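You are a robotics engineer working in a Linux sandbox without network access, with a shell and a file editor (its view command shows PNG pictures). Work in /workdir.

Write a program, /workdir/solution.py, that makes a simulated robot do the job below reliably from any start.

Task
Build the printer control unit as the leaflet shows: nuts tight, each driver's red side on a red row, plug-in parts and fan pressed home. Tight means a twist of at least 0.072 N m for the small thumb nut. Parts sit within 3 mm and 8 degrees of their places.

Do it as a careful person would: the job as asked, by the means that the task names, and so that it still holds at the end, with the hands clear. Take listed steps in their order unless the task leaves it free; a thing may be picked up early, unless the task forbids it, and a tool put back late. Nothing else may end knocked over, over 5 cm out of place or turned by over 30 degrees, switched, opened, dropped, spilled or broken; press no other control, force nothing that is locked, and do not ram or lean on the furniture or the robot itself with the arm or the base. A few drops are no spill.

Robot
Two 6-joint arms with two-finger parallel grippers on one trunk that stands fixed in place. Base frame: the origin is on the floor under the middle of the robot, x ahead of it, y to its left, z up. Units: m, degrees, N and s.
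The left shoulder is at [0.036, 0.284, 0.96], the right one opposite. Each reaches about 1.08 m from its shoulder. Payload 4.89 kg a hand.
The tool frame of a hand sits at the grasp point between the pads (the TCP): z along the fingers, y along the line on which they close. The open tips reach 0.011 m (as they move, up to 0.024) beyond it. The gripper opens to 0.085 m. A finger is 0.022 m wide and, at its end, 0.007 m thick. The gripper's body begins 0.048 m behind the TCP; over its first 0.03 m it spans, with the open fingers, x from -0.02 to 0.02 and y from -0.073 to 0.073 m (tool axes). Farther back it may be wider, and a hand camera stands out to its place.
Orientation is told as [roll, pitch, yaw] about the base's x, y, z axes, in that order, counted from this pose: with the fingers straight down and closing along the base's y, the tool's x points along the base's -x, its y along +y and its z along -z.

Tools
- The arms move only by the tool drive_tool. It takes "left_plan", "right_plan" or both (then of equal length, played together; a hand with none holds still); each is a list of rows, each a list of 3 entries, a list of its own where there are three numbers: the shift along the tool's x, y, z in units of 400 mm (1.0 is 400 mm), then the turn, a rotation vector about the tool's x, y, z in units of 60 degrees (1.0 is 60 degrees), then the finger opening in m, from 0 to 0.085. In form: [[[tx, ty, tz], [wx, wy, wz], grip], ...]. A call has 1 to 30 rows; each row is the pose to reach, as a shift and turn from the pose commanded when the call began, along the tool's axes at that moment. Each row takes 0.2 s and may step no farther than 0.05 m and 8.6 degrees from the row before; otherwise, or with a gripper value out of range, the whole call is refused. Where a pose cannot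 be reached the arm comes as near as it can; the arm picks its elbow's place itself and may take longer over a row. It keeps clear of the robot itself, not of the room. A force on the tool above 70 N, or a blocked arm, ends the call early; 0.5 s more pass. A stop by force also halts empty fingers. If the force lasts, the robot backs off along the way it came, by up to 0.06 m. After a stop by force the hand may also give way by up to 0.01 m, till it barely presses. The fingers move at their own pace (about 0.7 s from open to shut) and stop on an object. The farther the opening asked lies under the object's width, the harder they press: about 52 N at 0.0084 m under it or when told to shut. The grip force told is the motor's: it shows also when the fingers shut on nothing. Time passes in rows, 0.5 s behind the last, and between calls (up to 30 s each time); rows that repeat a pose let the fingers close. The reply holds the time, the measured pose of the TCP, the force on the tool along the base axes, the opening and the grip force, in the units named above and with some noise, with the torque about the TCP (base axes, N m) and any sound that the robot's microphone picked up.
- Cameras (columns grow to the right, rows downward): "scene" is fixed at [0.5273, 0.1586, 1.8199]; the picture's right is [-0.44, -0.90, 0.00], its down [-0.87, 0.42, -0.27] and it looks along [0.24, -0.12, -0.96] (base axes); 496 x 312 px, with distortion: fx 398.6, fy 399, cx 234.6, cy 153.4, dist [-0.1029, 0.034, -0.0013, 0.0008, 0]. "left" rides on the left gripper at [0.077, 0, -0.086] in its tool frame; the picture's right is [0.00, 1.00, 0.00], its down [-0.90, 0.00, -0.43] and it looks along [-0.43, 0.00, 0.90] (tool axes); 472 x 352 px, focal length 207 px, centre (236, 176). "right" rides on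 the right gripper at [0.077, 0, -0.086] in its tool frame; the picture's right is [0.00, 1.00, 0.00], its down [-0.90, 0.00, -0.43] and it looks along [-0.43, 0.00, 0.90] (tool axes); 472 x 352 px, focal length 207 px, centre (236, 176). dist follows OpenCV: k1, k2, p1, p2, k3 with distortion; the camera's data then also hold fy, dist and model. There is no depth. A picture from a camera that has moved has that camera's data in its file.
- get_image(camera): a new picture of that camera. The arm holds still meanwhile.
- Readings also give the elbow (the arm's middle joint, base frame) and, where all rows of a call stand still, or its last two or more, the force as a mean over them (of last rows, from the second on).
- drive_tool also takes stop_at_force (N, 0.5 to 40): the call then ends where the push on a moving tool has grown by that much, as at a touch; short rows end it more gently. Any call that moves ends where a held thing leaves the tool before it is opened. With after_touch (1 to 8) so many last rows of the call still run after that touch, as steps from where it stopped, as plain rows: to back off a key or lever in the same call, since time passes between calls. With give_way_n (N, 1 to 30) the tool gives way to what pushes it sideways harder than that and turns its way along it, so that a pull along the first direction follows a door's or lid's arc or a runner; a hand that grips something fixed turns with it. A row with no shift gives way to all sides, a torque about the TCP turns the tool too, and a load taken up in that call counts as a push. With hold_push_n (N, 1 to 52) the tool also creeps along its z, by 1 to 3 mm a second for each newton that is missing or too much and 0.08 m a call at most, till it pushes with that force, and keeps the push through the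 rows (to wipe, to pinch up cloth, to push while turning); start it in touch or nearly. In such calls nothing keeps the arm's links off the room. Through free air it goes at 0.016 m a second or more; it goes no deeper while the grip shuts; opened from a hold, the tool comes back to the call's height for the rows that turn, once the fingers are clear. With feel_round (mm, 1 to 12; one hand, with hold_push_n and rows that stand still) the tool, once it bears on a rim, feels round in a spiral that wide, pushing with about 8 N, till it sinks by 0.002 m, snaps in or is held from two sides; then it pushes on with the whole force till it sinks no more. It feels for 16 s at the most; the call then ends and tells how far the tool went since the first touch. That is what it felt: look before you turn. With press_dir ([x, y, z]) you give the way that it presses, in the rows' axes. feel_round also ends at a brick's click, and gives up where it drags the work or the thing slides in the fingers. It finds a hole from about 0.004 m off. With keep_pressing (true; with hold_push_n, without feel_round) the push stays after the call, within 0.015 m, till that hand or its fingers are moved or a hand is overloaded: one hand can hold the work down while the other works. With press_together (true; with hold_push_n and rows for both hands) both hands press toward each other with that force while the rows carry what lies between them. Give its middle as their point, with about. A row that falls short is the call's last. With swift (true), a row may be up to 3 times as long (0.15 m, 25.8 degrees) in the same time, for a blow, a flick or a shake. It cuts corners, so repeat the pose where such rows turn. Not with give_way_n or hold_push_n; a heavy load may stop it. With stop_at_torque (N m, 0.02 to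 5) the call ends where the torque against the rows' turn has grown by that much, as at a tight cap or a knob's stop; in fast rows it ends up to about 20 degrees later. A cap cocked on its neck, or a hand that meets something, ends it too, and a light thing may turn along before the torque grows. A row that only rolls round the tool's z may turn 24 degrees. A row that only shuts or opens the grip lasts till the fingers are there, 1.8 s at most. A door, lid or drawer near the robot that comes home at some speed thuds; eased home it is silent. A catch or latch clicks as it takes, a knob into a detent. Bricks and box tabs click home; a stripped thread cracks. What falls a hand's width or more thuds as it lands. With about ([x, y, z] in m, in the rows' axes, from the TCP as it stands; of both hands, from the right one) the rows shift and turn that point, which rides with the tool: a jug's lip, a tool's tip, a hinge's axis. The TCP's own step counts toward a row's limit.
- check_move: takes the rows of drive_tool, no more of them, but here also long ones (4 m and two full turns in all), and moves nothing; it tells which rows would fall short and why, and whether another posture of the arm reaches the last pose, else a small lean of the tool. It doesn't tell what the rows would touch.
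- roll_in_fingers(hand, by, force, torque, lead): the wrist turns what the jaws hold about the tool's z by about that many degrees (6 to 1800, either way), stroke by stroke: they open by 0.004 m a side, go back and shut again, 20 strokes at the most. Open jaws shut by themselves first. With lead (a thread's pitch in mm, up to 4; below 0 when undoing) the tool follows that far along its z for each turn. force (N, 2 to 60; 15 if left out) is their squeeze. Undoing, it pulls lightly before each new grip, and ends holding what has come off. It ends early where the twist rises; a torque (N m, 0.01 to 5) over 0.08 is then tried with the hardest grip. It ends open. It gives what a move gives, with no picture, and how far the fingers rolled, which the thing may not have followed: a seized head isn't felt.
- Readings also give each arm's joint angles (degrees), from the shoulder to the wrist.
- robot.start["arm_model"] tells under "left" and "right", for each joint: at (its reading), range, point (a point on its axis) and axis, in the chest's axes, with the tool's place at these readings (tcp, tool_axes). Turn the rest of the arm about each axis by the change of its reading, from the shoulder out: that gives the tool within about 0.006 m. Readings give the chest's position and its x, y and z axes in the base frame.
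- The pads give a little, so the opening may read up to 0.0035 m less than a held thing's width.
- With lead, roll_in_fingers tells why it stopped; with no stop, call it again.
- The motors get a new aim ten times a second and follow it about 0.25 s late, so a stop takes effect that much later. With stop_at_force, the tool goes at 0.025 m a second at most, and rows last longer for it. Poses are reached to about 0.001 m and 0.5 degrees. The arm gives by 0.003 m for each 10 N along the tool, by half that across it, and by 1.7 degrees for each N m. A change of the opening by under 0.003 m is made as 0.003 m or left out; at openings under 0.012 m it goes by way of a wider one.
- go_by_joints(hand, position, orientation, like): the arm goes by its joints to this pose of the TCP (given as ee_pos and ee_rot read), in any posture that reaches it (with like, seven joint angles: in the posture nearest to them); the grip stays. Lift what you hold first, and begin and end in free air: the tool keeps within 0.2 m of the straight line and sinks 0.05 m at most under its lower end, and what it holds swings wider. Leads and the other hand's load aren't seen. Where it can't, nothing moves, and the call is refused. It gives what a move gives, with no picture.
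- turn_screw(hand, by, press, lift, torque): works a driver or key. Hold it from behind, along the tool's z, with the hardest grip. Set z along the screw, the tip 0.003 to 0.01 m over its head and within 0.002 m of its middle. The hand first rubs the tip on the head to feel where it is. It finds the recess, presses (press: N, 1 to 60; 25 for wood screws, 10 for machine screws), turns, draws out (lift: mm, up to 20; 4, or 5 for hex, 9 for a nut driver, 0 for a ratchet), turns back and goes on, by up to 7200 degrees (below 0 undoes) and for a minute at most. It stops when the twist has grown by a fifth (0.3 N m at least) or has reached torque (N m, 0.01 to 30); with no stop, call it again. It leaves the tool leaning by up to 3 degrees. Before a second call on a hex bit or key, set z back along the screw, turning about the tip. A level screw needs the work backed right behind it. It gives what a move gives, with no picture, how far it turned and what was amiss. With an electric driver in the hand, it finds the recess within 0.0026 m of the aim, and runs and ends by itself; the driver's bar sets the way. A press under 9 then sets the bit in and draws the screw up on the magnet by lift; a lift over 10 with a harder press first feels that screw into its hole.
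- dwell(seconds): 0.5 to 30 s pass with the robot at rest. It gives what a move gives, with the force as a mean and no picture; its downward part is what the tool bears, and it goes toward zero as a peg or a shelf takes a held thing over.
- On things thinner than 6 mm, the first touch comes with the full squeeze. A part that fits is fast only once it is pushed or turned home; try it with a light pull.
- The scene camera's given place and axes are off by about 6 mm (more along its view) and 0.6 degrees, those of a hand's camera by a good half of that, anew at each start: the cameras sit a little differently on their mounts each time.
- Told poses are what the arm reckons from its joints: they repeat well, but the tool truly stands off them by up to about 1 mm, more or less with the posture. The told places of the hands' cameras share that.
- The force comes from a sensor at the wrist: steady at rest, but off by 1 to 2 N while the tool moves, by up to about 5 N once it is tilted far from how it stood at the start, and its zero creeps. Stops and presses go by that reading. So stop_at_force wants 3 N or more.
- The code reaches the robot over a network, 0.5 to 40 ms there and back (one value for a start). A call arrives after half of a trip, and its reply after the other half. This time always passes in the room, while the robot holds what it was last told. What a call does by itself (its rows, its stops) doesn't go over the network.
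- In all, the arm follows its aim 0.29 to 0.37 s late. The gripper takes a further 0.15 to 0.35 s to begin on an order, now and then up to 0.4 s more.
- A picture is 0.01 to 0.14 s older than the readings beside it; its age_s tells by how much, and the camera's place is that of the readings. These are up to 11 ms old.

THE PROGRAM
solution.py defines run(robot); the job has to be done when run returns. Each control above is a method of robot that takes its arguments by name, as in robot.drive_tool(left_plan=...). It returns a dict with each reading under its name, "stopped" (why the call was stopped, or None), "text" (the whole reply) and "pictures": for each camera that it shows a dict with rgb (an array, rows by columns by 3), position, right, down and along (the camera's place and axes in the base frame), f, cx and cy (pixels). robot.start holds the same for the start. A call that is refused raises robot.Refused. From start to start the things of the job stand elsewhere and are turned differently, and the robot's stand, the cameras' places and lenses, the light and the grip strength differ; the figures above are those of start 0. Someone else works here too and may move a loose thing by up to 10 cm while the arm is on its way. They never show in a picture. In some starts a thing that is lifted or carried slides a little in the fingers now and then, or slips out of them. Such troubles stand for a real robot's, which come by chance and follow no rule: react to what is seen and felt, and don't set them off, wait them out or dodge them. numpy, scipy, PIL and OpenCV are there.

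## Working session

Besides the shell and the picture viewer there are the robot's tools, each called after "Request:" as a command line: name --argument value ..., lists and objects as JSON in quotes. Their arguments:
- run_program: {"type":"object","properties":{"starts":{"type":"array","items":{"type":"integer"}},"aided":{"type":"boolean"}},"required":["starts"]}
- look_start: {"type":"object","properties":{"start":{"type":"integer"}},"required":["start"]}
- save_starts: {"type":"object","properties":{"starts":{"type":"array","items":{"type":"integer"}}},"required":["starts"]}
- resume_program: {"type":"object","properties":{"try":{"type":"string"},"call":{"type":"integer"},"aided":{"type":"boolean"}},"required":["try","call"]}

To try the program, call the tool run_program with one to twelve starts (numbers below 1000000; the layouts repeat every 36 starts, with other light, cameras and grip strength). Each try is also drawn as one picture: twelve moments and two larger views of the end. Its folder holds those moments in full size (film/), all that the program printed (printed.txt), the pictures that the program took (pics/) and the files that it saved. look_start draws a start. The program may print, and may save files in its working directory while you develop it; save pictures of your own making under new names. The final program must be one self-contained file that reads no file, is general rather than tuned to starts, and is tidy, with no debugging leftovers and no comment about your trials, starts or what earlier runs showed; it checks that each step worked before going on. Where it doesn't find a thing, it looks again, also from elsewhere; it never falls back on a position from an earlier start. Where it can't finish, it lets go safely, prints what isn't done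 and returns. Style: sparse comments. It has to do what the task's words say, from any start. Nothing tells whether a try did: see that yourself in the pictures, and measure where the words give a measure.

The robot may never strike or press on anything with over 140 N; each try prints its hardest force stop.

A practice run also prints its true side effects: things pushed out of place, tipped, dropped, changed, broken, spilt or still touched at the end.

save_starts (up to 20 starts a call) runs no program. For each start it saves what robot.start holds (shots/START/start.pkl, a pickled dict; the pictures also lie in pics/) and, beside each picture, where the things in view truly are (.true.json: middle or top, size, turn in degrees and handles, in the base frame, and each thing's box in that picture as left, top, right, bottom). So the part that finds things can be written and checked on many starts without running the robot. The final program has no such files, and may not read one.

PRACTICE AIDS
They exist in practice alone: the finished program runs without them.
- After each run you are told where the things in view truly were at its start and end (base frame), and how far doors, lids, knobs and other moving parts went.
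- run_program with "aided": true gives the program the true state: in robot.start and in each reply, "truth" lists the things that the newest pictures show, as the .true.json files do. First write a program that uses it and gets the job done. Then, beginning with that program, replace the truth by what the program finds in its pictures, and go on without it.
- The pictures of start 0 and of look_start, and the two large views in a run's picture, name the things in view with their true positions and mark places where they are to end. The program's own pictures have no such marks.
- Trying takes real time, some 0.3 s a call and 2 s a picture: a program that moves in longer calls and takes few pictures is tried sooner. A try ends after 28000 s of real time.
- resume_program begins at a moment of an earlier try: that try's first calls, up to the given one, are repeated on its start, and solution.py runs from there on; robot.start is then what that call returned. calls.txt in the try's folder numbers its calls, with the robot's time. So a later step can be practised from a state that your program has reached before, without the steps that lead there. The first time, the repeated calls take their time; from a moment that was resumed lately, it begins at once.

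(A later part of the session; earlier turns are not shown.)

```bash
cd /workdir && cat dev/p1_geo.py dev/p2_shape.py dev/p3_models.py
```

```text
"""Builds the printer control unit: standoffs, mainboard, nuts, drivers, fuses, relay, plugs, fan."""
import contextlib
import functools
import itertools

import cv2
import numpy as np
from scipy.spatial.transform import Rotation

MM = 0.001
DEG = np.pi / 180
X, Y, Z = np.eye(3)
HANDS = ('left', 'right')
OTHER = {'left': 'right', 'right': 'left'}


# ---------------------------------------------------------------- geometry

def unit(v):
    return v / np.maximum(np.linalg.norm(v, axis=-1, keepdims=True), 1e-12)


def rot(vector):
    return cv2.Rodrigues(np.array(vector, float))[0]


def rotvec(R):
    return Rotation.from_matrix(R[:3, :3]).as_rotvec()


def frame(p=(0, 0, 0), R=None):
    T = np.eye(4)
    T[:3, 3] = p
    if R is not None:
        T[:3, :3] = R[:3, :3]
    return T


def spin(axis, degrees):
    return frame(R=rot(axis * degrees * DEG))


def inv(T):
    return frame(-T[:3, :3].T @ T[:3, 3], T[:3, :3].T)


def apply(T, points):
    return np.asarray(points) @ T[:3, :3].T + T[:3, 3]


def shifted(T, by):
    return frame(by) @ T


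def nudged(T, step):
    """T shifted by step[:3] and turned about its own origin by step[3:], in the outer axes."""
    return frame(T[:3, 3] + step[:3], rot(step[3:6]) @ T[:3, :3])


def axes(y, z):
    return np.stack([np.cross(y, z), y, z], 1)


def gap(A, B):
    """Distance in mm and angle in degrees between two poses."""
    return np.linalg.norm(A[:3, 3] - B[:3, 3]) / MM, np.linalg.norm(rotvec(inv(A) @ B)) / DEG


def heading(T):
    return np.arctan2(T[1, 0], T[0, 0]) / DEG


DOWN = np.diag([-1.0, 1.0, -1.0])


def downward(p, yaw=0.0, pitch=0.0):
    return frame(p, rot(Z * yaw * DEG) @ rot(Y * pitch * DEG) @ DOWN)


# ---------------------------------------------------------------- shapes

SIGNS = ('red', 'blue', 'green', 'warm', 'orange', 'bright', 'dark', 'odd')
COLOURS = {  # typical look, the sign in a picture that speaks for it, how much that counts, and the level it must reach
    'table': ((125, 125, 125), 'odd', 0, 0), 'case': ((124, 124, 124), 'odd', 0, 0), 'deck': ((85, 85, 85), 'odd', 0, 0),
    'red': ((200, 50, 55), 'red', 1, 0.4), 'blue': ((40, 95, 200), 'blue', 1, 0.4),
    'green': ((60, 190, 100), 'green', 1, 0.5), 'yellow': ((215, 185, 45), 'warm', 1, 0.5),
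    'brass': ((170, 125, 35), 'warm', 1, 0.5), 'pins': ((170, 125, 35), 'warm', 0.6, 0.15),
    'gold': ((220, 205, 130), 'warm', 1, 0.5), 'orange': ((215, 110, 45), 'orange', 1, 0.5),
    'pcb': ((30, 90, 70), 'green', 0.2, 0.4), 'white': ((130, 130, 130), 'bright', 1, 0.45),
    'pale': ((200, 200, 200), 'odd', 0, 0), 'steel': ((125, 125, 125), 'odd', 0.4, 0.4),
    'black': ((40, 40, 40), 'dark', 0.5, 0.25), 'hole': ((15, 15, 15), 'dark', 0.6, 0.3)}
TINT = {name: i for i, name in enumerate(COLOURS)}
LOOK_OF, SAY_OF, BAR_OF = (np.array([colour[k] for colour in COLOURS.values()], np.float32) for k in (0, 2, 3))
SIGN_OF = np.array([SIGNS.index(colour[1]) for colour in COLOURS.values()])


def box(colour, x, y, sx, sy, z0, z1, bevel=0.0, trust=1.0, sides=4):
    return TINT[colour], (x - sx / 2, y - sy / 2, z0), (x + sx / 2, y + sy / 2, z1), bevel, trust, sides


def rod(colour, x, y, d, z0, z1, trust=1.0):
    return box(colour, x, y, d, d, z0, z1, trust=trust, sides=28)


def sphere(count):
    z, turn = np.linspace(-1, 1, 2 * count + 1)[1::2], np.arange(count) * np.pi * (3 - 5 ** 0.5)
    return np.stack([np.sqrt(1 - z * z) * np.cos(turn), np.sqrt(1 - z * z) * np.sin(turn), z], 1)


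DIRECTIONS = sphere(240)


class Shape:
    """Boxes and upright cylinders, given in mm. trust tells how well a solid's outline shows."""

    def __init__(self, solids):
        self.solids = list(solids)
        self.tint, lo, hi, bevel, self.trust, sides = (np.array(c) for c in zip(*self.solids))
        self.round, self.bevel = sides > 4, bevel * MM
        self.mid, self.half = (lo + hi) / 2 * MM, (hi - lo) / 2 * MM
        self.centre, self.extent = (hi.max(0) + lo.min(0)) / 2 * MM, (hi.max(0) - lo.min(0)) / 2 * MM
        edges = []
        for i, n in enumerate(sides):
            half, a = self.half[i] - self.bevel[i], np.arange(n) * 2 * np.pi / n
            normal = np.stack([np.cos(a), np.sin(a), 0 * a], 1)
            after = np.roll(normal, -1, 0)
            ring = self.mid[i] + (normal + after) / (1 + np.cos(2 * np.pi / n)) * half
            before, up, ups = np.roll(ring, 1, 0), Z * half[2], np.tile(Z, (n, 1))
            for group in ((ring - up, ring + up, normal, after), (before + up, ring + up, normal, ups),
                          (before - up, ring - up, normal, -ups)):
                edges.append(np.hstack(group + (np.full((n, 1), i),)))
        edges = np.vstack(edges)
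        self.corners, self.edges = edges[:, :3], edges[self.trust[edges[:, 12].astype(int)] > 0]
        self.radius = np.linalg.norm(self.corners - self.centre, axis=1).max() + bevel.max() * MM

    def cast(self, eye, rays):
        """Distance along each ray to the first solid, and that solid's number."""
        rays = np.where(np.abs(rays) < 1e-9, 1e-9, rays).astype(np.float32)
        near, far = np.float32(0), np.float32(np.inf)
        for k in range(3):
            centre = np.outer(1 / rays[:, k], (self.mid[:, k] - eye[k]).astype(np.float32))
            span = np.outer(1 / np.abs(rays[:, k]), self.half[:, k].astype(np.float32))
            near, far = np.maximum(near, centre - span), np.minimum(far, centre + span)
        if self.round.any():
            r = self.round
            to, flat = self.mid[r, :2] - eye[:2], rays[:, :2].astype(float)
            size = (flat ** 2).sum(1, keepdims=True)
            centre = flat @ to.T / size
            span = centre ** 2 - ((to ** 2).sum(1) - self.half[r, 0] ** 2) / size
            span = np.sign(span) * np.sqrt(np.abs(span))
            near[:, r], far[:, r] = np.maximum(near[:, r], centre - span), np.minimum(far[:, r], centre + span)
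        near[near > far] = np.inf
        return near.min(1), near.argmin(1)

    def distance(self, points):
        """Signed distance of each point from the shape."""
        q = np.abs(points[..., None, :] - self.mid) - self.half
        if self.round.any():
            r = self.round
            q[..., r, 0] = np.linalg.norm(q[..., r, :2] + self.half[r, :2], axis=-1) - self.half[r, 0]
            q[..., r, 1] = -1
        return (np.linalg.norm(np.maximum(q, 0), axis=-1) + np.minimum(q.max(-1), 0)).min(-1)

    def outline(self, eye, spacing):
        """Points on the solids' outlines as seen from eye: place, outward direction, solid, weight."""
        a, b, n1, n2 = (self.edges[:, k:k + 3] for k in (0, 3, 6, 9))
        solid, sight = self.edges[:, 12].astype(int), eye - a
        pick = np.flatnonzero(((sight * n1).sum(1) > self.bevel[solid]) != ((sight * n2).sum(1) > self.bevel[solid]))
        length = np.linalg.norm(unit(a - eye) - unit(b - eye), axis=1)[pick] / spacing
        count = np.maximum(np.round(length), 1).astype(int)
        edge = np.repeat(pick, count)
        part = (np.arange(count.sum()) - np.repeat(count.cumsum() - count, count) + 0.5) / np.repeat(count, count)
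        points = a[edge] + (b - a)[edge] * part[:, None]
        out = unit(np.cross((b - a)[edge], points - eye))
        out *= np.sign((out * (n1 + n2)[edge]).sum(1, keepdims=True))
        solid = solid[edge]
        weight = np.repeat(length / count, count) * self.trust[solid]
        return points + out * self.bevel[solid, None], out, solid, weight

    def patches(self, spacing):
        """The open surface in small patches: middles, normals, areas in mm2 and solids."""
        groups = []
        for i, (mid, half) in enumerate(zip(self.mid, self.half)):
            ticks = [(np.arange(n) + 0.5) * 2 / n - 1 for n in np.ceil(2 * half / spacing).astype(int)]
            for k, side in itertools.product((2,) if self.round[i] else range(3), (-1, 1)):
                grid = np.array(list(itertools.product(*ticks[:k], [side], *ticks[k + 1:])))
                area = 4 * half.prod() / half[k] / len(grid)
                grid = grid[(np.linalg.norm(grid[:, :2], axis=1) < 1) | ~self.round[i]]
                groups.append((mid + grid * half, np.eye(3)[k] * side, area, i))
            if self.round[i]:
                count = 3 * len(ticks[0])
                grid = np.array([(np.cos(a), np.sin(a), z) for a in np.arange(count) * 2 * np.pi / count for z in ticks[2]])
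                groups.append((mid + grid * half, grid * (1, 1, 0), 4 * np.pi * half[0] * half[2] / len(grid), i))
        table = np.vstack([np.hstack([p, np.broadcast_to(n, p.shape), np.tile((area / MM ** 2, i), (len(p), 1))])
                           for p, n, area, i in groups])
        table = table[(self.distance(table[:, :3] + table[:, 3:6] * 1e-5) > 0) & (table[:, 6] > 0.5)]
        return table[:, :3], table[:, 3:6], table[:, 6], table[:, 7].astype(int)

    def dots(self):
        """Points all over the surface, edges included."""
        groups, spacing = [], np.clip(self.radius / 10, 3 * MM, 6 * MM)
        for mid, half, is_round in zip(self.mid, self.half, self.round):
            grid = np.array(list(itertools.product(*(np.linspace(-1, 1, int(2 * h / spacing) + 2) for h in half))))
            grid = grid[np.abs(grid).max(1) == 1]
            if is_round:
                grid[:, :2] /= np.maximum(np.linalg.norm(grid[:, :2], axis=1, keepdims=True), 1)
            if half.min() > 0.2 * MM:
                groups.append(mid + grid * half)
        return np.vstack(groups)

    def skin(self):
        """The patches of telling colours: middles, normals, colours, and what each counts from each direction."""
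        points, normals, area, solid = self.patches(np.clip(self.radius / 9, 1.6 * MM, 4.5 * MM))
        say = SAY_OF[self.tint[solid]] * area
        points, normals, tint, say = (a[say > 0] for a in (points, normals, self.tint[solid], say))
        counts = []
        for direction in DIRECTIONS:
            eye = self.centre + direction * 0.8
            visible = self.cast(eye, unit(points - eye))[0] > np.linalg.norm(points - eye, axis=1) - 0.1 * MM
            counts.append(say * visible * np.maximum(normals @ direction, 0))
        return points.astype(np.float32), normals.astype(np.float32), tint, np.array(counts, np.float32)


# ---------------------------------------------------------------- the things of the job (mm)

BOTH = (-1, 1)
STUDS = [(79 * i, 19 * j) for i in BOTH for j in BOTH]
DECK, BLOCK_TOP, STUD_TOP, STANDOFF_TOP, PCB_TOP, SOCKET_TOP = 36, 44, 56, 12, 1.6, 9.7
SOCKETS = {
    'driver': [(x, 14.5) for x in (-39, -13, 13, 39)], 'red fuse': [(-50, -15)], 'blue fuse': [(-27, -15)],
    'plug': [(27, -17), (51, -17)], 'relay': [(0, -17)]}


def mark(colour, x, y, sx, sy, z, trust=1.0, sides=4):
    return box(colour, x, y, sx, sy, z - 0.1, z + 0.02, trust=trust, sides=sides)


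def supply_solids():
    yield box('case', 0, 0, 215, 115, 0, 31, trust=0.15)
    yield box('deck', 0, 0, 207.5, 109, 31, DECK, trust=0.3)
    yield mark('gold', -60, -45, 40.4, 12.4, DECK)
    for j in BOTH:
        yield box('orange', 0, 44 * j, 40.2, 12, DECK, BLOCK_TOP)
        yield mark('hole', 0, 44 * j, 30.3, 3.2, BLOCK_TOP, 0.3)
    for x, y in STUDS:
        yield rod('steel', x, y, 3.6, DECK, STUD_TOP)


def board_solids():
    top = SOCKET_TOP
    yield box('pcb', 0, 0, 180, 56, 0, PCB_TOP, trust=0.5)
    yield mark('yellow', 0, -26.85, 140.8, 2.5, PCB_TOP)
    for x, y in STUDS:
        yield mark('gold', x, y, 11.5, 11.5, PCB_TOP, sides=28)
    for x, y in SOCKETS['driver']:
        yield box('red', x - 6.35, y, 4.7, 22.5, PCB_TOP, top)
        yield box('black', x + 2.35, y, 12.6, 22.5, PCB_TOP, top - 0.05, trust=0.5)
    for colour in ('red', 'blue'):
        x, y = SOCKETS[colour + ' fuse'][0]
        yield box(colour, x, y, 9.3, 20.9, PCB_TOP, top)
        yield mark('hole', x, y, 1.55, 14.6, top)
    x, y = SOCKETS['relay'][0]
    yield box('yellow', x, y, 17.5, 15, PCB_TOP, top)
    for i in BOTH:
        yield mark('hole', x + 4 * i, y, 1.5, 6.6, top)
    for x, y in SOCKETS['plug']:
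        yield box('green', x, y, 11.3, 15.5, PCB_TOP, top)
        yield mark('hole', x, y, 6.5, 11.1, top)


def driver_solids():
    yield box('blue', 0, 0, 9.4, 14.2, 4.6, 16)
    yield box('pale', 0, 0, 10.2, 20.3, 2.5, 4.5, trust=0.3)
    for i, colour in zip(BOTH, ('red', 'black')):
        yield box(colour, 6.35 * i, 0, 2.55, 20.5, 0, 4.6)
        yield box('pins', 6.35 * i, 0, 0.64, 18.4, -6, 0, trust=0)


def fuse_solids(colour):
    yield box(colour, 0, 0, 3.9, 18.3, 0, 10.2, 0.2)
    yield box(colour, 0, 0, 5.2, 19.2, 10.2, 12.5, 0.2)
    for j in BOTH:
        yield box('steel', 0, 4.65 * j, 0.7, 5.3, -6.3, 0, trust=0.5)


def relay_solids():
    yield box('yellow', 0, 0, 16.2, 14.8, 2, 20.2, 0.3)
    yield box('black', 0, 0, 16.1, 14.6, 0, 2)
    for i in BOTH:
        yield box('steel', 4 * i, 0, 0.8, 6, -7, 0, trust=0.2)


def plug_solids():
    yield box('green', 0, 0, 12.1, 15.9, 0, 13.9, 0.2)
    yield box('green', 0, 0, 5.8, 10.8, -7.1, 0)
    for j in BOTH:
        yield box('black', 6.05, 3.8 * j, 0.1, 3.9, 2.9, 7.8)


def fan_solids():
    yield box('orange', 0, 0, 44, 93.8, 35.9, 40.1)
    yield box('black', 0, 0, 40, 40, 40.1, 50, trust=0.5)
    for j in BOTH:
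        yield box('orange', 0, 44.15 * j, 44, 5.5, 0, 35.9)
        yield box('orange', 0, 44 * j, 30, 2.7, -6.9, 0)


def caddy_solids():
    yield box('case', 0, 0, 186, 88, 0, 5, trust=0)
    for x in (-66, -22, 22, 66):
        yield box('case', x, 26, 21.5, 26.5, 5, 12, trust=0)
        yield from (mark('hole', x + 6.35 * i, 26, 2.6, 19.5, 12) for i in BOTH)
    for x, sx, sy in ((-80, 13, 26), (-40, 13, 26), (0, 20.5, 20), (40, 15.5, 21), (80, 15.5, 21)):
        yield box('case', x, -26, sx, sy, 5, 12, trust=0)
    yield from (mark('hole', x, -26, 2.6, 15.5, 12) for x in (-80, -40))
    yield from (mark('hole', x, -26, 2.6, 7.5, 12) for x in (-4, 4))
    yield from (mark('hole', x, -26, 8, 12, 12) for x in (40, 80))


SHAPES = {kind: Shape(solids) for kind, solids in {
    'supply': supply_solids(), 'board': board_solids(), 'caddy': caddy_solids(), 'fan': fan_solids(),
    'driver': driver_solids(), 'relay': relay_solids(), 'plug': plug_solids(),
    'rest': [box('table', 0, 0, 122, 50, -12, 0, trust=0)], 'red fuse': fuse_solids('red'), 'blue fuse': fuse_solids('blue'),
    'standoff': [rod('white', 0, 0, 12.9, 0, 12)] + [mark('hole', 0, 0, 4.8, 4.8, z, sides=28) for z in (0.08, 12)],
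    'large nut': [rod('brass', 0, 0, 23, 4, 12), rod('brass', 0, 0, 14, 0, 4), mark('hole', 0, 0, 6, 6, 12, sides=28)],
    'nut': [rod('brass', 0, 0, 15.5, 4.3, 12), rod('brass', 0, 0, 10, 0, 4.3)]
    + [mark('hole', 0, 0, 4.6, 4.6, z, sides=28) for z in (0.08, 12)]}.items()}

SUSPECTS = {  # the loose things that a patch of colour may belong to
    'orange': ('fan',), 'blue': ('driver', 'blue fuse'), 'green': ('plug',), 'red': ('red fuse', 'driver'),
    'warm': ('relay', 'nut', 'large nut', 'driver'), 'bright': ('standoff',)}
RESTS = {  # the directions in a thing that can point up when it lies still, the likeliest first
    'supply': [Z], 'board': [Z], 'fan': [X, Y, Z, -Z], 'relay': [Y, X, -Z], 'plug': [X, -X, Y, -Y, -Z],
    'driver': [unit(side - Z / 4) for side in (X, -X, Y, -Y)] + [unit(side + Z / 6) for side in (X, -X)] + [Z, -Z],
    'red fuse': [unit(X + Z / 20), Z], 'blue fuse': [unit(X + Z / 20), Z],
    'standoff': [Z, X], 'nut': [Z, -Z, X], 'large nut': [Z]}
ROUND, FUSES, FIXTURES = ('standoff', 'nut', 'large nut'), ('red fuse', 'blue fuse'), ('supply', 'caddy', 'rest', 'other')
STANDING = ROUND + ('board', 'fan')

CAMERA = frame([0.077, 0, -0.0863], axes(unit(np.array([-0.903, 0, -0.43])), unit(np.array([-0.43, 0, 0.903]))))


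def fingertip(opening):
    """How far the fingertips lie beyond the TCP, in mm."""
    return np.sqrt(57.15 ** 2 - (opening / 2 - 6) ** 2) - 32.85


@functools.lru_cache(maxsize=200)
def gripper(opening):
    """The hand in its tool frame: rubber, plate and backing of each finger, the links, the body, the camera."""
    g, tip, solids = opening / 2, fingertip(opening) - 0.4, []
    reach = np.linspace(g + 30, 63 + g / 4, 3)
    for j in BOTH:
        solids += [box('black', 0, j * (g + 0.65), 22, 1.3, tip - 37.5, tip),
                   box('steel', 0, j * (g + 3.9), 22, 5.2, tip - 37.5, tip),
                   box('black', 0, j * (g + 9.65), 15, 6.3, tip - 37.5, tip - 6.8, trust=0.4),
                   box('black', 0, j * (g + 9), 28, 20, tip - 48, tip - 37.5, trust=0)]
        inner = np.linspace(g - 1, min(g, 14) + 5, 3)
        solids += [box('black', 0, j * (a + b) / 2, 39, b - a, tip - 62 - 19 * k, tip - 42 - 19 * k, trust=0)
                   for k, (a, b) in enumerate(zip(inner, reach))]
    return Shape(solids + [box('black', 0, 0, 44, 72, -80, -48, trust=0), box('black', 0, 0, 44, 130, -100, -75, trust=0),
                           rod('black', 0, 0, 84, -290, -80, trust=0), box('black', 66, 0, 56, 32, -125, -91, trust=0)])
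```

```bash
cd /workdir && cat dev/p4_vision.py dev/p5_arm.py
```

```text
# ---------------------------------------------------------------- seeing

OPPONENT = np.array([[0.3, 0.59, 0.11], [0.7, -0.7, 0], [0.4, 0.4, -0.8]], np.float32)
HUES = {  # middle and half width in degrees, least saturation
    'red': (357, 14, 0.13), 'blue': (220, 24, 0.19), 'green': (143, 32, 0.11), 'warm': (47, 15, 0.13), 'orange': (23, 10, 0.15)}


def edge_channels():
    """For each pair of inner and outer colour, the mix of channels that steps down across their edge."""
    value = LOOK_OF @ OPPONENT.T
    step = value[:, None] - value[None]
    coloured = np.linalg.norm(step[..., 1:], axis=-1) > 30
    coloured[TINT['hole']] = coloured[:, TINT['hole']] = False
    channel = unit(step * np.where(coloured[..., None], (0.15, 1, 1), (1, 0, 0)))
    unsigned = ~coloured & (np.abs(step[..., 0]) < 50)
    channel[unsigned] = (1, 0, 0)
    return channel, unsigned


CHANNEL, UNSIGNED = edge_channels()


def ramp(value, low, high):
    return np.clip((value - low) / (high - low), 0, 1)


def neutral(rgb):
    """The picture with its commonest tint made grey."""
    some = rgb[::4, ::4].reshape(-1, 3)
    some = some[(some.min(1) > 45) & (some.max(1) < 245)]
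    cast, ratio = np.zeros(3), np.log(some / some.mean(1, keepdims=True))
    for width in (0.25, 0.12, 0.06, 0.04):
        grey = np.linalg.norm(ratio - cast, axis=1) < width
        cast = np.median(ratio[grey], 0) if grey.sum() > 50 else cast
    return np.minimum(rgb * np.exp(cast.max() - cast).astype(np.float32), 255)


def streak(degrees, half=18):
    end = np.round(half * np.array([np.cos(degrees * DEG), np.sin(degrees * DEG)])).astype(int)
    return cv2.line(np.zeros((2 * half + 1,) * 2, np.uint8), (half - end).tolist(), (half + end).tolist(), 1)


class View:
    """A picture from a hand's camera."""

    def __init__(self, picture, arm):
        rgb = neutral(picture['rgb'].astype(np.float32))
        self.rgb, self.image = rgb.round().astype(np.uint8), rgb @ OPPONENT.T
        self.f, self.centre = picture['f'], np.array([picture['cx'], picture['cy']]) - 0.5
        self.size = np.array(self.rgb.shape[1::-1])
        told = Rotation.from_matrix(np.stack([picture[k] for k in ('right', 'down', 'along')], 1)).as_matrix()
        self.arm, self.tool = arm, frame(arm.pose[:3, 3], told @ CAMERA[:3, :3].T)
        self.gripper = gripper(round(max(arm.width, 0), 1))

    @property
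    def pose(self):
        return self.tool @ self.arm.mount

    def pixels(self, points):
        """Picture coordinates of points in the camera's frame."""
        return self.centre + self.f * points[..., :2] / np.maximum(points[..., 2:], 1e-3)

    def project(self, points):
        return self.pixels(apply(inv(self.pose), points))

    def rays(self, uv):
        return unit(np.concatenate([(uv - self.centre) / self.f, np.ones_like(uv[..., :1], float)], -1))

    def on_plane(self, uv, z):
        pose = self.pose
        ray = self.rays(np.asarray(uv, float)) @ pose[:3, :3].T
        return pose[:3, 3] + ray * (np.expand_dims(z, -1) - pose[2, 3]) / np.minimum(ray[..., 2:], -1e-3)

    def within(self, uv, margin=2):
        return ((uv >= margin) & (uv <= self.size - 1 - margin)).all(-1)

    @staticmethod
    def sample(image, uv):
        uv = uv.astype(np.float32)
        return cv2.remap(image, uv[..., 0], uv[..., 1], cv2.INTER_LINEAR)

    def covered(self, things):
        """Mask of the pixels that these shapes, posed in the base frame, fill."""
        uv = np.mgrid[1:self.size[1]:3, 1:self.size[0]:3][::-1].transpose(1, 2, 0)
        depth = first_hit([(shape, inv(self.pose) @ T) for shape, T in things], self.rays(uv.reshape(-1, 2)))[0]
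        mask = np.isfinite(depth).reshape(uv.shape[:2]).repeat(3, 0).repeat(3, 1)
        return np.pad(mask, (0, 2), 'edge')[:self.size[1], :self.size[0]].astype(np.uint8)

    def free(self):
        """Mask of the pixels that the hand leaves free."""
        return (1 - self.covered([(self.gripper, self.tool)])).astype(np.float32)

    def signs(self):
        """For each of SIGNS, how much each pixel shows it, from 0 to 255."""
        hue, saturation, value = cv2.split(cv2.cvtColor(cv2.GaussianBlur(self.rgb.astype(np.float32), (0, 0), 0.6), cv2.COLOR_RGB2HSV))
        strength = saturation * value / (value / 4 + 90)
        vivid, maps = ramp(strength, 0.2, 0.4), []
        for middle, half, least in HUES.values():
            tinted = strength * ramp(np.abs((hue - middle + 180) % 360 - 180), half + 4, half - 3)
            nearby = cv2.dilate(tinted, np.ones((5, 5), np.uint8))
            maps.append(ramp(tinted, least, least + 0.2) * ramp(tinted / (nearby + 1e-3), 0.35, 0.7))
        light = self.image[..., 0]
        filled = np.where(self.free > 0, light, np.median(light[self.free > 0]))
        ground = cv2.medianBlur(np.clip(filled, 0, 255).astype(np.uint8), 51).astype(np.float32)
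        smooth = cv2.medianBlur(light.astype(np.uint8), 3)
        around = np.max([cv2.morphologyEx(smooth, cv2.MORPH_OPEN, streak(a)) for a in range(0, 180, 15)], 0).astype(np.float32)
        bright = ramp((light - around) / np.clip(np.minimum(0.7 * around + 15, 255 - around), 25, None), 0.12, 0.45) * (1 - vivid)
        dark = ramp(1 - light / (ground + 1), 0.15, 0.5)
        odd = ramp(np.abs(light - ground) / (ground + 20), 0.03, 0.25) * (1 - vivid)
        return (np.array(maps + [bright, dark, odd]) * self.free * 255).astype(np.uint8)

    def evidence(self):
        """The signs, one above the other. Glare counts a little for any colour, and orange for its neighbours."""
        share = np.eye(len(SIGNS), dtype=np.float32)
        share[:5, SIGNS.index('bright')] = 0.35
        share[[SIGNS.index('red'), SIGNS.index('warm')], SIGNS.index('orange')] = 0.45
        return np.minimum(np.tensordot(share, self.signs, 1), 255).astype(np.uint8).reshape(-1, self.size[0])

    @functools.lru_cache(maxsize=72)
    def blobs(self, sign):
        """Patches that show a sign: the pixels of each."""
        mask = (self.signs[SIGNS.index(sign)] > 127).astype(np.uint8)
        mask = cv2.morphologyEx(mask, cv2.MORPH_CLOSE, np.ones((3, 3), np.uint8))
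        count, labels, stats, _ = cv2.connectedComponentsWithStats(mask)
        return [np.argwhere(labels == k)[:, ::-1] for k in range(1, count) if stats[k, 4] >= 12]

    def shows(self, point, radius=0.0):
        """Whether a ball lies in the free part of the picture."""
        seen = apply(inv(self.pose), point) + radius * np.array([(0, 0, 0), X, -X, Y, -Y])
        uv = self.pixels(seen)
        return bool(self.within(uv).all() and self.sample(self.free, uv[None]).min() > 0.5)


def first_hit(things, rays):
    """Depth and colour that rays from the camera meet; things are (shape, pose in the camera)."""
    depth, tint = np.full(len(rays), np.inf), np.zeros(len(rays), int)
    for shape, T in things:
        centre = apply(T, shape.centre)
        some = np.flatnonzero(centre @ centre - (rays @ centre) ** 2 < shape.radius ** 2)
        if len(some):
            d, solid = shape.cast(inv(T)[:3, 3], rays[some] @ T[:3, :3])
            nearer = d < depth[some]
            depth[some[nearer]], tint[some[nearer]] = d[nearer], shape.tint[solid[nearer]]
    return depth, tint


def skin_counts(shape, poses, view):
    """What each patch of the shape's skin counts in this view, for each pose."""
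    _, normals, tint, counts = shape.skin
    sight = np.einsum('nij,ni->nj', poses[:, :3, :3], view.pose[:3, 3] - poses[:, :3, 3]) - shape.centre
    counts, bright = counts[(sight @ DIRECTIONS.T).argmax(1)], tint == TINT['white']
    counts[:, bright] *= ramp(poses[:, 2, :3] @ normals[bright].T, 0.1, 0.5)
    return counts


def agreement(shape, poses, views):
    """For each pose, the area in mm2 whose colour agrees less the area where it doesn't, and their sum."""
    points, _, tint, _ = shape.skin
    score, area = np.zeros((2, len(poses)))
    for view in views:
        T = (inv(view.pose) @ poses).astype(np.float32)
        seen = T[:, :3, :3] @ points.T + T[:, :3, 3:]
        scale = np.float32(view.f) / np.maximum(seen[:, 2], np.float32(1e-3))
        u, v = (seen[:, k] * scale + np.float32(view.centre[k]) for k in (0, 1))
        counts = skin_counts(shape, poses, view) * cv2.remap(view.free, u, v, cv2.INTER_NEAREST)
        rows = np.clip(v, 0, view.size[1] - 1) + SIGN_OF[tint] * view.size[1]
        shown = cv2.remap(view.evidence, u, rows.astype(np.float32), cv2.INTER_LINEAR) / np.float32(255)
        score, area = score + 2 * (counts * (shown - BAR_OF[tint])).sum(1), area + counts.sum(1)
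    return score, area


def climb(shape, T, views, spreads, rounds=5, count=48, along=np.eye(4)):
    """Random search round a pose for the best agreement; spreads are in mm and degrees, along the given axes."""
    spreads, random = np.array(spreads) * np.repeat((MM, DEG), 3), np.random.default_rng(1)
    for scale in 0.65 ** np.arange(rounds):
        steps = random.normal(size=(count, 6)) * spreads * scale @ np.kron(np.eye(2), along[:3, :3].T)
        steps[0] = 0
        poses = np.tile(T, (count, 1, 1))
        poses[:, :3, :3] = Rotation.from_rotvec(steps[:, 3:]).as_matrix() @ T[:3, :3]
        poses[:, :3, 3] = apply(T, shape.centre) + steps[:, :3] - poses[:, :3, :3] @ shape.centre
        score, area = agreement(shape, poses, views)
        T = poses[score.argmax()]
    return T, score.max(), score.max() / max(area[score.argmax()], 1)


def find_edges(view, shape, T, others, reach):
    """Looks for the shape's outline within reach pixels of where the pose T (in the camera) puts it."""
    points, out, solid, weight = shape.outline(inv(T)[:3, 3], (1.6 if shape.radius < 0.04 else 3) / view.f)
    seen = apply(T, points)
    uv = view.pixels(seen)
    normal = unit(view.pixels(apply(T, points + out * 1e-4)) - uv)
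    keep = view.within(uv, reach + 2) & (seen[:, 2] > 0.02)
    points, solid, weight, seen, uv, normal = (a[keep] for a in (points, solid, weight, seen, uv, normal))
    things, distance, inner = [(shape, T)] + others, np.linalg.norm(seen, axis=1), shape.tint[solid]
    depth_in, tint_in = first_hit(things, view.rays(uv - normal * 0.7))
    depth_out, outer = first_hit(things, view.rays(uv + normal * 1.0))
    keep = (tint_in == inner) & (outer != inner) & (depth_out > distance - 3 * MM) & (depth_in > distance - 6 * MM)
    if shape is not view.gripper:
        for side in BOTH:
            keep &= np.isinf(first_hit([(view.gripper, inv(view.arm.mount))], view.rays(uv + normal * side))[0])
    points, weight, uv, normal, inner, outer = (a[keep] for a in (points, weight, uv, normal, inner, outer))
    if not len(points):
        return points, uv, normal, weight, weight
    offsets = np.arange(-reach - 2, reach + 2.1, 0.5)
    profile = view.sample(view.image, uv[:, None] + normal[:, None] * offsets[:, None])
    profile = (profile * CHANNEL[inner, outer][:, None]).sum(-1).astype(np.float32)
    slope = cv2.filter2D(profile, -1, np.array([[0.1, 0.25, 0.2, 0, -0.2, -0.25, -0.1]], np.float32))
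    slope = np.where(UNSIGNED[inner, outer][:, None], np.abs(slope), slope)
    left, mid, right = slope[:, 2:-4], slope[:, 3:-3], slope[:, 4:-2]
    score = np.where((mid >= left) & (mid > right), mid, 0) * np.exp(-(offsets[3:-3] / reach) ** 2)
    best, row = score.argmax(1), np.arange(len(points))
    left, mid, right = left[row, best], mid[row, best], right[row, best]
    offset = offsets[3:-3][best] + 0.25 * (right - left) / np.maximum(2 * mid - left - right, 1e-6)
    strength = np.where(score[row, best] > 0, mid, 0)
    offset = np.where(strength > 0, offset, 0)
    return points, uv + normal * offset[:, None], normal, weight, strength ** 2 / (strength ** 2 + 6 ** 2)


class Fit:
    """Least squares on outlines.

    Each term is (view, shape, pose in that camera as a function of x, other things in the base frame).
    x has a zero-mean prior with the given spreads. quality is the share of the outline that was found.
    """

    def __init__(self, terms, spreads, reaches):
        def errors(x):
            return np.concatenate([((view.pixels(apply(pose(x), f[0])) - f[1]) * f[2]).sum(1)
                                   for (view, _, pose, _), f in zip(terms, found)])

        x = np.zeros(len(spreads))
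        for reach in reaches:
            found = [find_edges(view, shape, pose(x), [(s, inv(view.pose) @ T) for s, T in others], reach)
                     for view, shape, pose, others in terms]
            weight, clear = (np.concatenate([f[k] for f in found]) for k in (3, 4))
            error, step = errors(x), np.zeros(len(x))
            J = np.stack([(errors(x + change * 1e-3) - error) / 1e-3 for change in np.diag(spreads)], 1)
            for scale in reach * np.array([1, 0.6, 0.4, 0.3, 0.25]):
                w = weight * clear / (1 + ((error + J @ step) / scale) ** 2) ** 2
                step = -np.linalg.solve(J.T @ (J * w[:, None]) + np.eye(len(x)), J.T @ (w * error) + x / spreads)
            x = x + step * spreads
        self.x, self.support = x, (weight * clear * np.exp(-errors(x) ** 2 / 0.8)).sum()
        self.length = max(weight.sum(), 10)
        self.quality = self.support / self.length


def refine(shape, T, views, spreads, others=(), pivot=None, reaches=(4, 2.5, 2)):
    """Fits a pose to the outline. spreads, in mm and degrees, count along and about the pivot's axes."""
    pivot = frame(apply(T, shape.centre)) if pivot is None else pivot
    rest = inv(pivot) @ T

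    def moved(start):
        return lambda x: start @ frame(x[:3], rot(x[3:])) @ rest

    fit = Fit([(view, shape, moved(inv(view.pose) @ pivot), others) for view in views],
              np.array(spreads) * np.repeat((MM, DEG), 3), reaches)
    fit.pose = moved(pivot)(fit.x)
    return fit


# ---------------------------------------------------------------- arms

UPPER_ARM, FOREARM, SIDESTEP, WRIST, HAND = 0.425, 0.392, 0.134, 0.1, 0.242
SHOULDER = np.array([0.06, 0.42, 0.96])
JOINT_LOW = np.array([-165, -90, 13, -60, 14, -171])
JOINT_HIGH = np.array([165, 108, 160, 268, 165, 171])
YIELD = 0.3 * MM
MIRROR = {'left': np.ones(3), 'right': np.array([1.0, -1.0, 1.0])}


class Setback(Exception):
    """A step did not go as planned and has to be taken up anew."""


class Missing(Setback):
    """A thing that is needed has to be searched for."""


class Moved(Setback):
    """The supply or the board has to be found anew."""


def joints(hand, T):
    """Joint angles for a tool pose."""
    x, z, p = (T[:3, k] * MIRROR[hand] for k in (0, 2, 3))
    w = p - HAND * z - SHOULDER
    pan = -np.arcsin(min(SIDESTEP / np.hypot(w[0], w[1]), 1)) - np.arctan2(w[1], w[0])
    ahead, side = np.array([np.cos(pan), -np.sin(pan), 0]), np.array([np.sin(pan), np.cos(pan), 0])
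    n = unit(np.cross(z, side))
    w = w - WRIST * n
    bend = ((w @ ahead) ** 2 + w[2] ** 2 - UPPER_ARM ** 2 - FOREARM ** 2) / (2 * UPPER_ARM * FOREARM)
    elbow = np.arccos(np.clip(bend, -1, 1))
    lift = np.arctan2(w @ ahead, w[2]) - np.arctan2(FOREARM * np.sin(elbow), UPPER_ARM + FOREARM * bend)
    return np.array([pan, lift, elbow, lift + elbow - np.arctan2(-n[2], n @ ahead), np.arccos(-z @ side),
                     np.arctan2(np.cross(n, x) @ z, -n @ x)]) / DEG


def tool_pose(hand, q):
    pan, lift, elbow, pitch, swing, roll = q * DEG
    ahead, side = np.array([np.cos(pan), -np.sin(pan), 0]), np.array([np.sin(pan), np.cos(pan), 0])
    n = ahead * np.cos(lift + elbow - pitch) - Z * np.sin(lift + elbow - pitch)
    z = np.cross(side, n) * np.sin(swing) - side * np.cos(swing)
    x = np.cross(z, n) * np.sin(roll) - n * np.cos(roll)
    p = SHOULDER - side * SIDESTEP + n * WRIST + z * HAND
    for length, angle in ((UPPER_ARM, lift), (FOREARM, lift + elbow)):
        p = p + length * (ahead * np.sin(angle) + Z * np.cos(angle))
    x, z, p = (v * MIRROR[hand] for v in (x, z, p))
    return frame(p, axes(np.cross(z, x), z))


def straight(A, B, step=40, turn=7.5):
    """Poses from just after A to B, at most step mm and turn degrees apart."""
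    distance, angle = gap(A, B)
    count = max(int(np.ceil(max(distance / step, angle / turn))), 1)
    change = np.concatenate([B[:3, 3] - A[:3, 3], rotvec(B @ inv(A))])
    return [nudged(A, change * k / count) for k in range(1, count + 1)]


class Arm:
    """One arm with its gripper and camera. Openings are in mm."""

    def __init__(self, robot, hand, readings):
        self.robot, self.hand, self.readings = robot, hand, readings
        self.opening = min(self.width, 85)
        self.mount = CAMERA
        self.held, self.hold, self.span = None, None, 0

    @property
    def pose(self):
        turn = Rotation.from_euler('xyz', self.readings[self.hand + '_ee_rot'], degrees=True)
        return frame(self.readings[self.hand + '_ee_pos'], turn.as_matrix() @ DOWN)

    @property
    def width(self):
        return self.readings[self.hand + '_grip_width'] / MM

    @property
    def force(self):
        return np.array(self.readings[self.hand + '_ft_force'])

    @property
    def gripping(self):
        """Whether the fingers stand as far apart as the thing that they were to close on."""
        return max(self.span - 3.8, 0.8) < self.width < self.span + 2.5

    def spans(self, point):
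        """Whether the hand can work at a point from straight above."""
        return joints(self.hand, downward(point + Z * 0.03))[2] > JOINT_LOW[2] + 6

    def leeway(self, *poses):
        """How many degrees the joints stay inside their limits at these poses; negative where the wrist hangs low."""
        q = np.array([joints(self.hand, T) for T in poses])
        wrist = WRIST * np.sin(q @ (0, DEG, DEG, -DEG, 0, 0)) - HAND * np.array([T[2, 2] for T in poses])
        return min((q - JOINT_LOW).min(), (JOINT_HIGH - q).min(), (wrist.min() - 0.125) / MM)

    def call(self, control, **arguments):
        try:
            reply = getattr(self.robot, control)(**arguments)
        except self.robot.Refused as refusal:
            raise Setback(f'{control} was refused: {refusal}')
        self.readings.update(reply)
        return reply

    def follow(self, path, opening=None, **options):
        """Drives through the poses; returns why the arm stopped early, if it did."""
        self.opening = self.opening if opening is None else float(np.clip(opening, 0, 85))
        while path:
            back, rows = inv(self.pose), []
            for T in path[:30]:
                turn = rotvec(back @ T) / DEG
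                if rows and np.linalg.norm(turn) > 160:
                    break
                rows.append([((back @ T)[:3, 3] / 0.4).tolist(), (turn / 60).tolist(), self.opening * MM])
            path = path[len(rows):]
            stopped = self.call('drive_tool', **{self.hand + '_plan': rows}, **options)['stopped']
            if stopped:
                return stopped
        return None

    def line(self, T, opening=None, step=40, rest=0, **options):
        return self.follow(straight(self.pose, T, step) + [T] * rest, opening, **options)

    def settle(self, T):
        for _ in range(3):
            distance, angle = gap(self.pose, T)
            if distance < 0.3 and angle < 0.25:
                break
            self.line(T, step=5)

    def push(self, force, **options):
        """Presses straight down until nothing gives any more, and eases off again."""
        reply = self.follow([self.pose] * (3 if options else 9), hold_push_n=force, press_dir=(-self.pose[2, :3]).tolist(), **options)
        if not reply and self.force[2] > 4:
            self.line(shifted(self.pose, Z * (self.force[2] - 2) * YIELD), step=5)

    def grip(self, opening):
        self.follow([self.pose], opening)

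    def look(self):
        return View(self.robot.get_image(camera=self.hand)['pictures'][self.hand], self)
```

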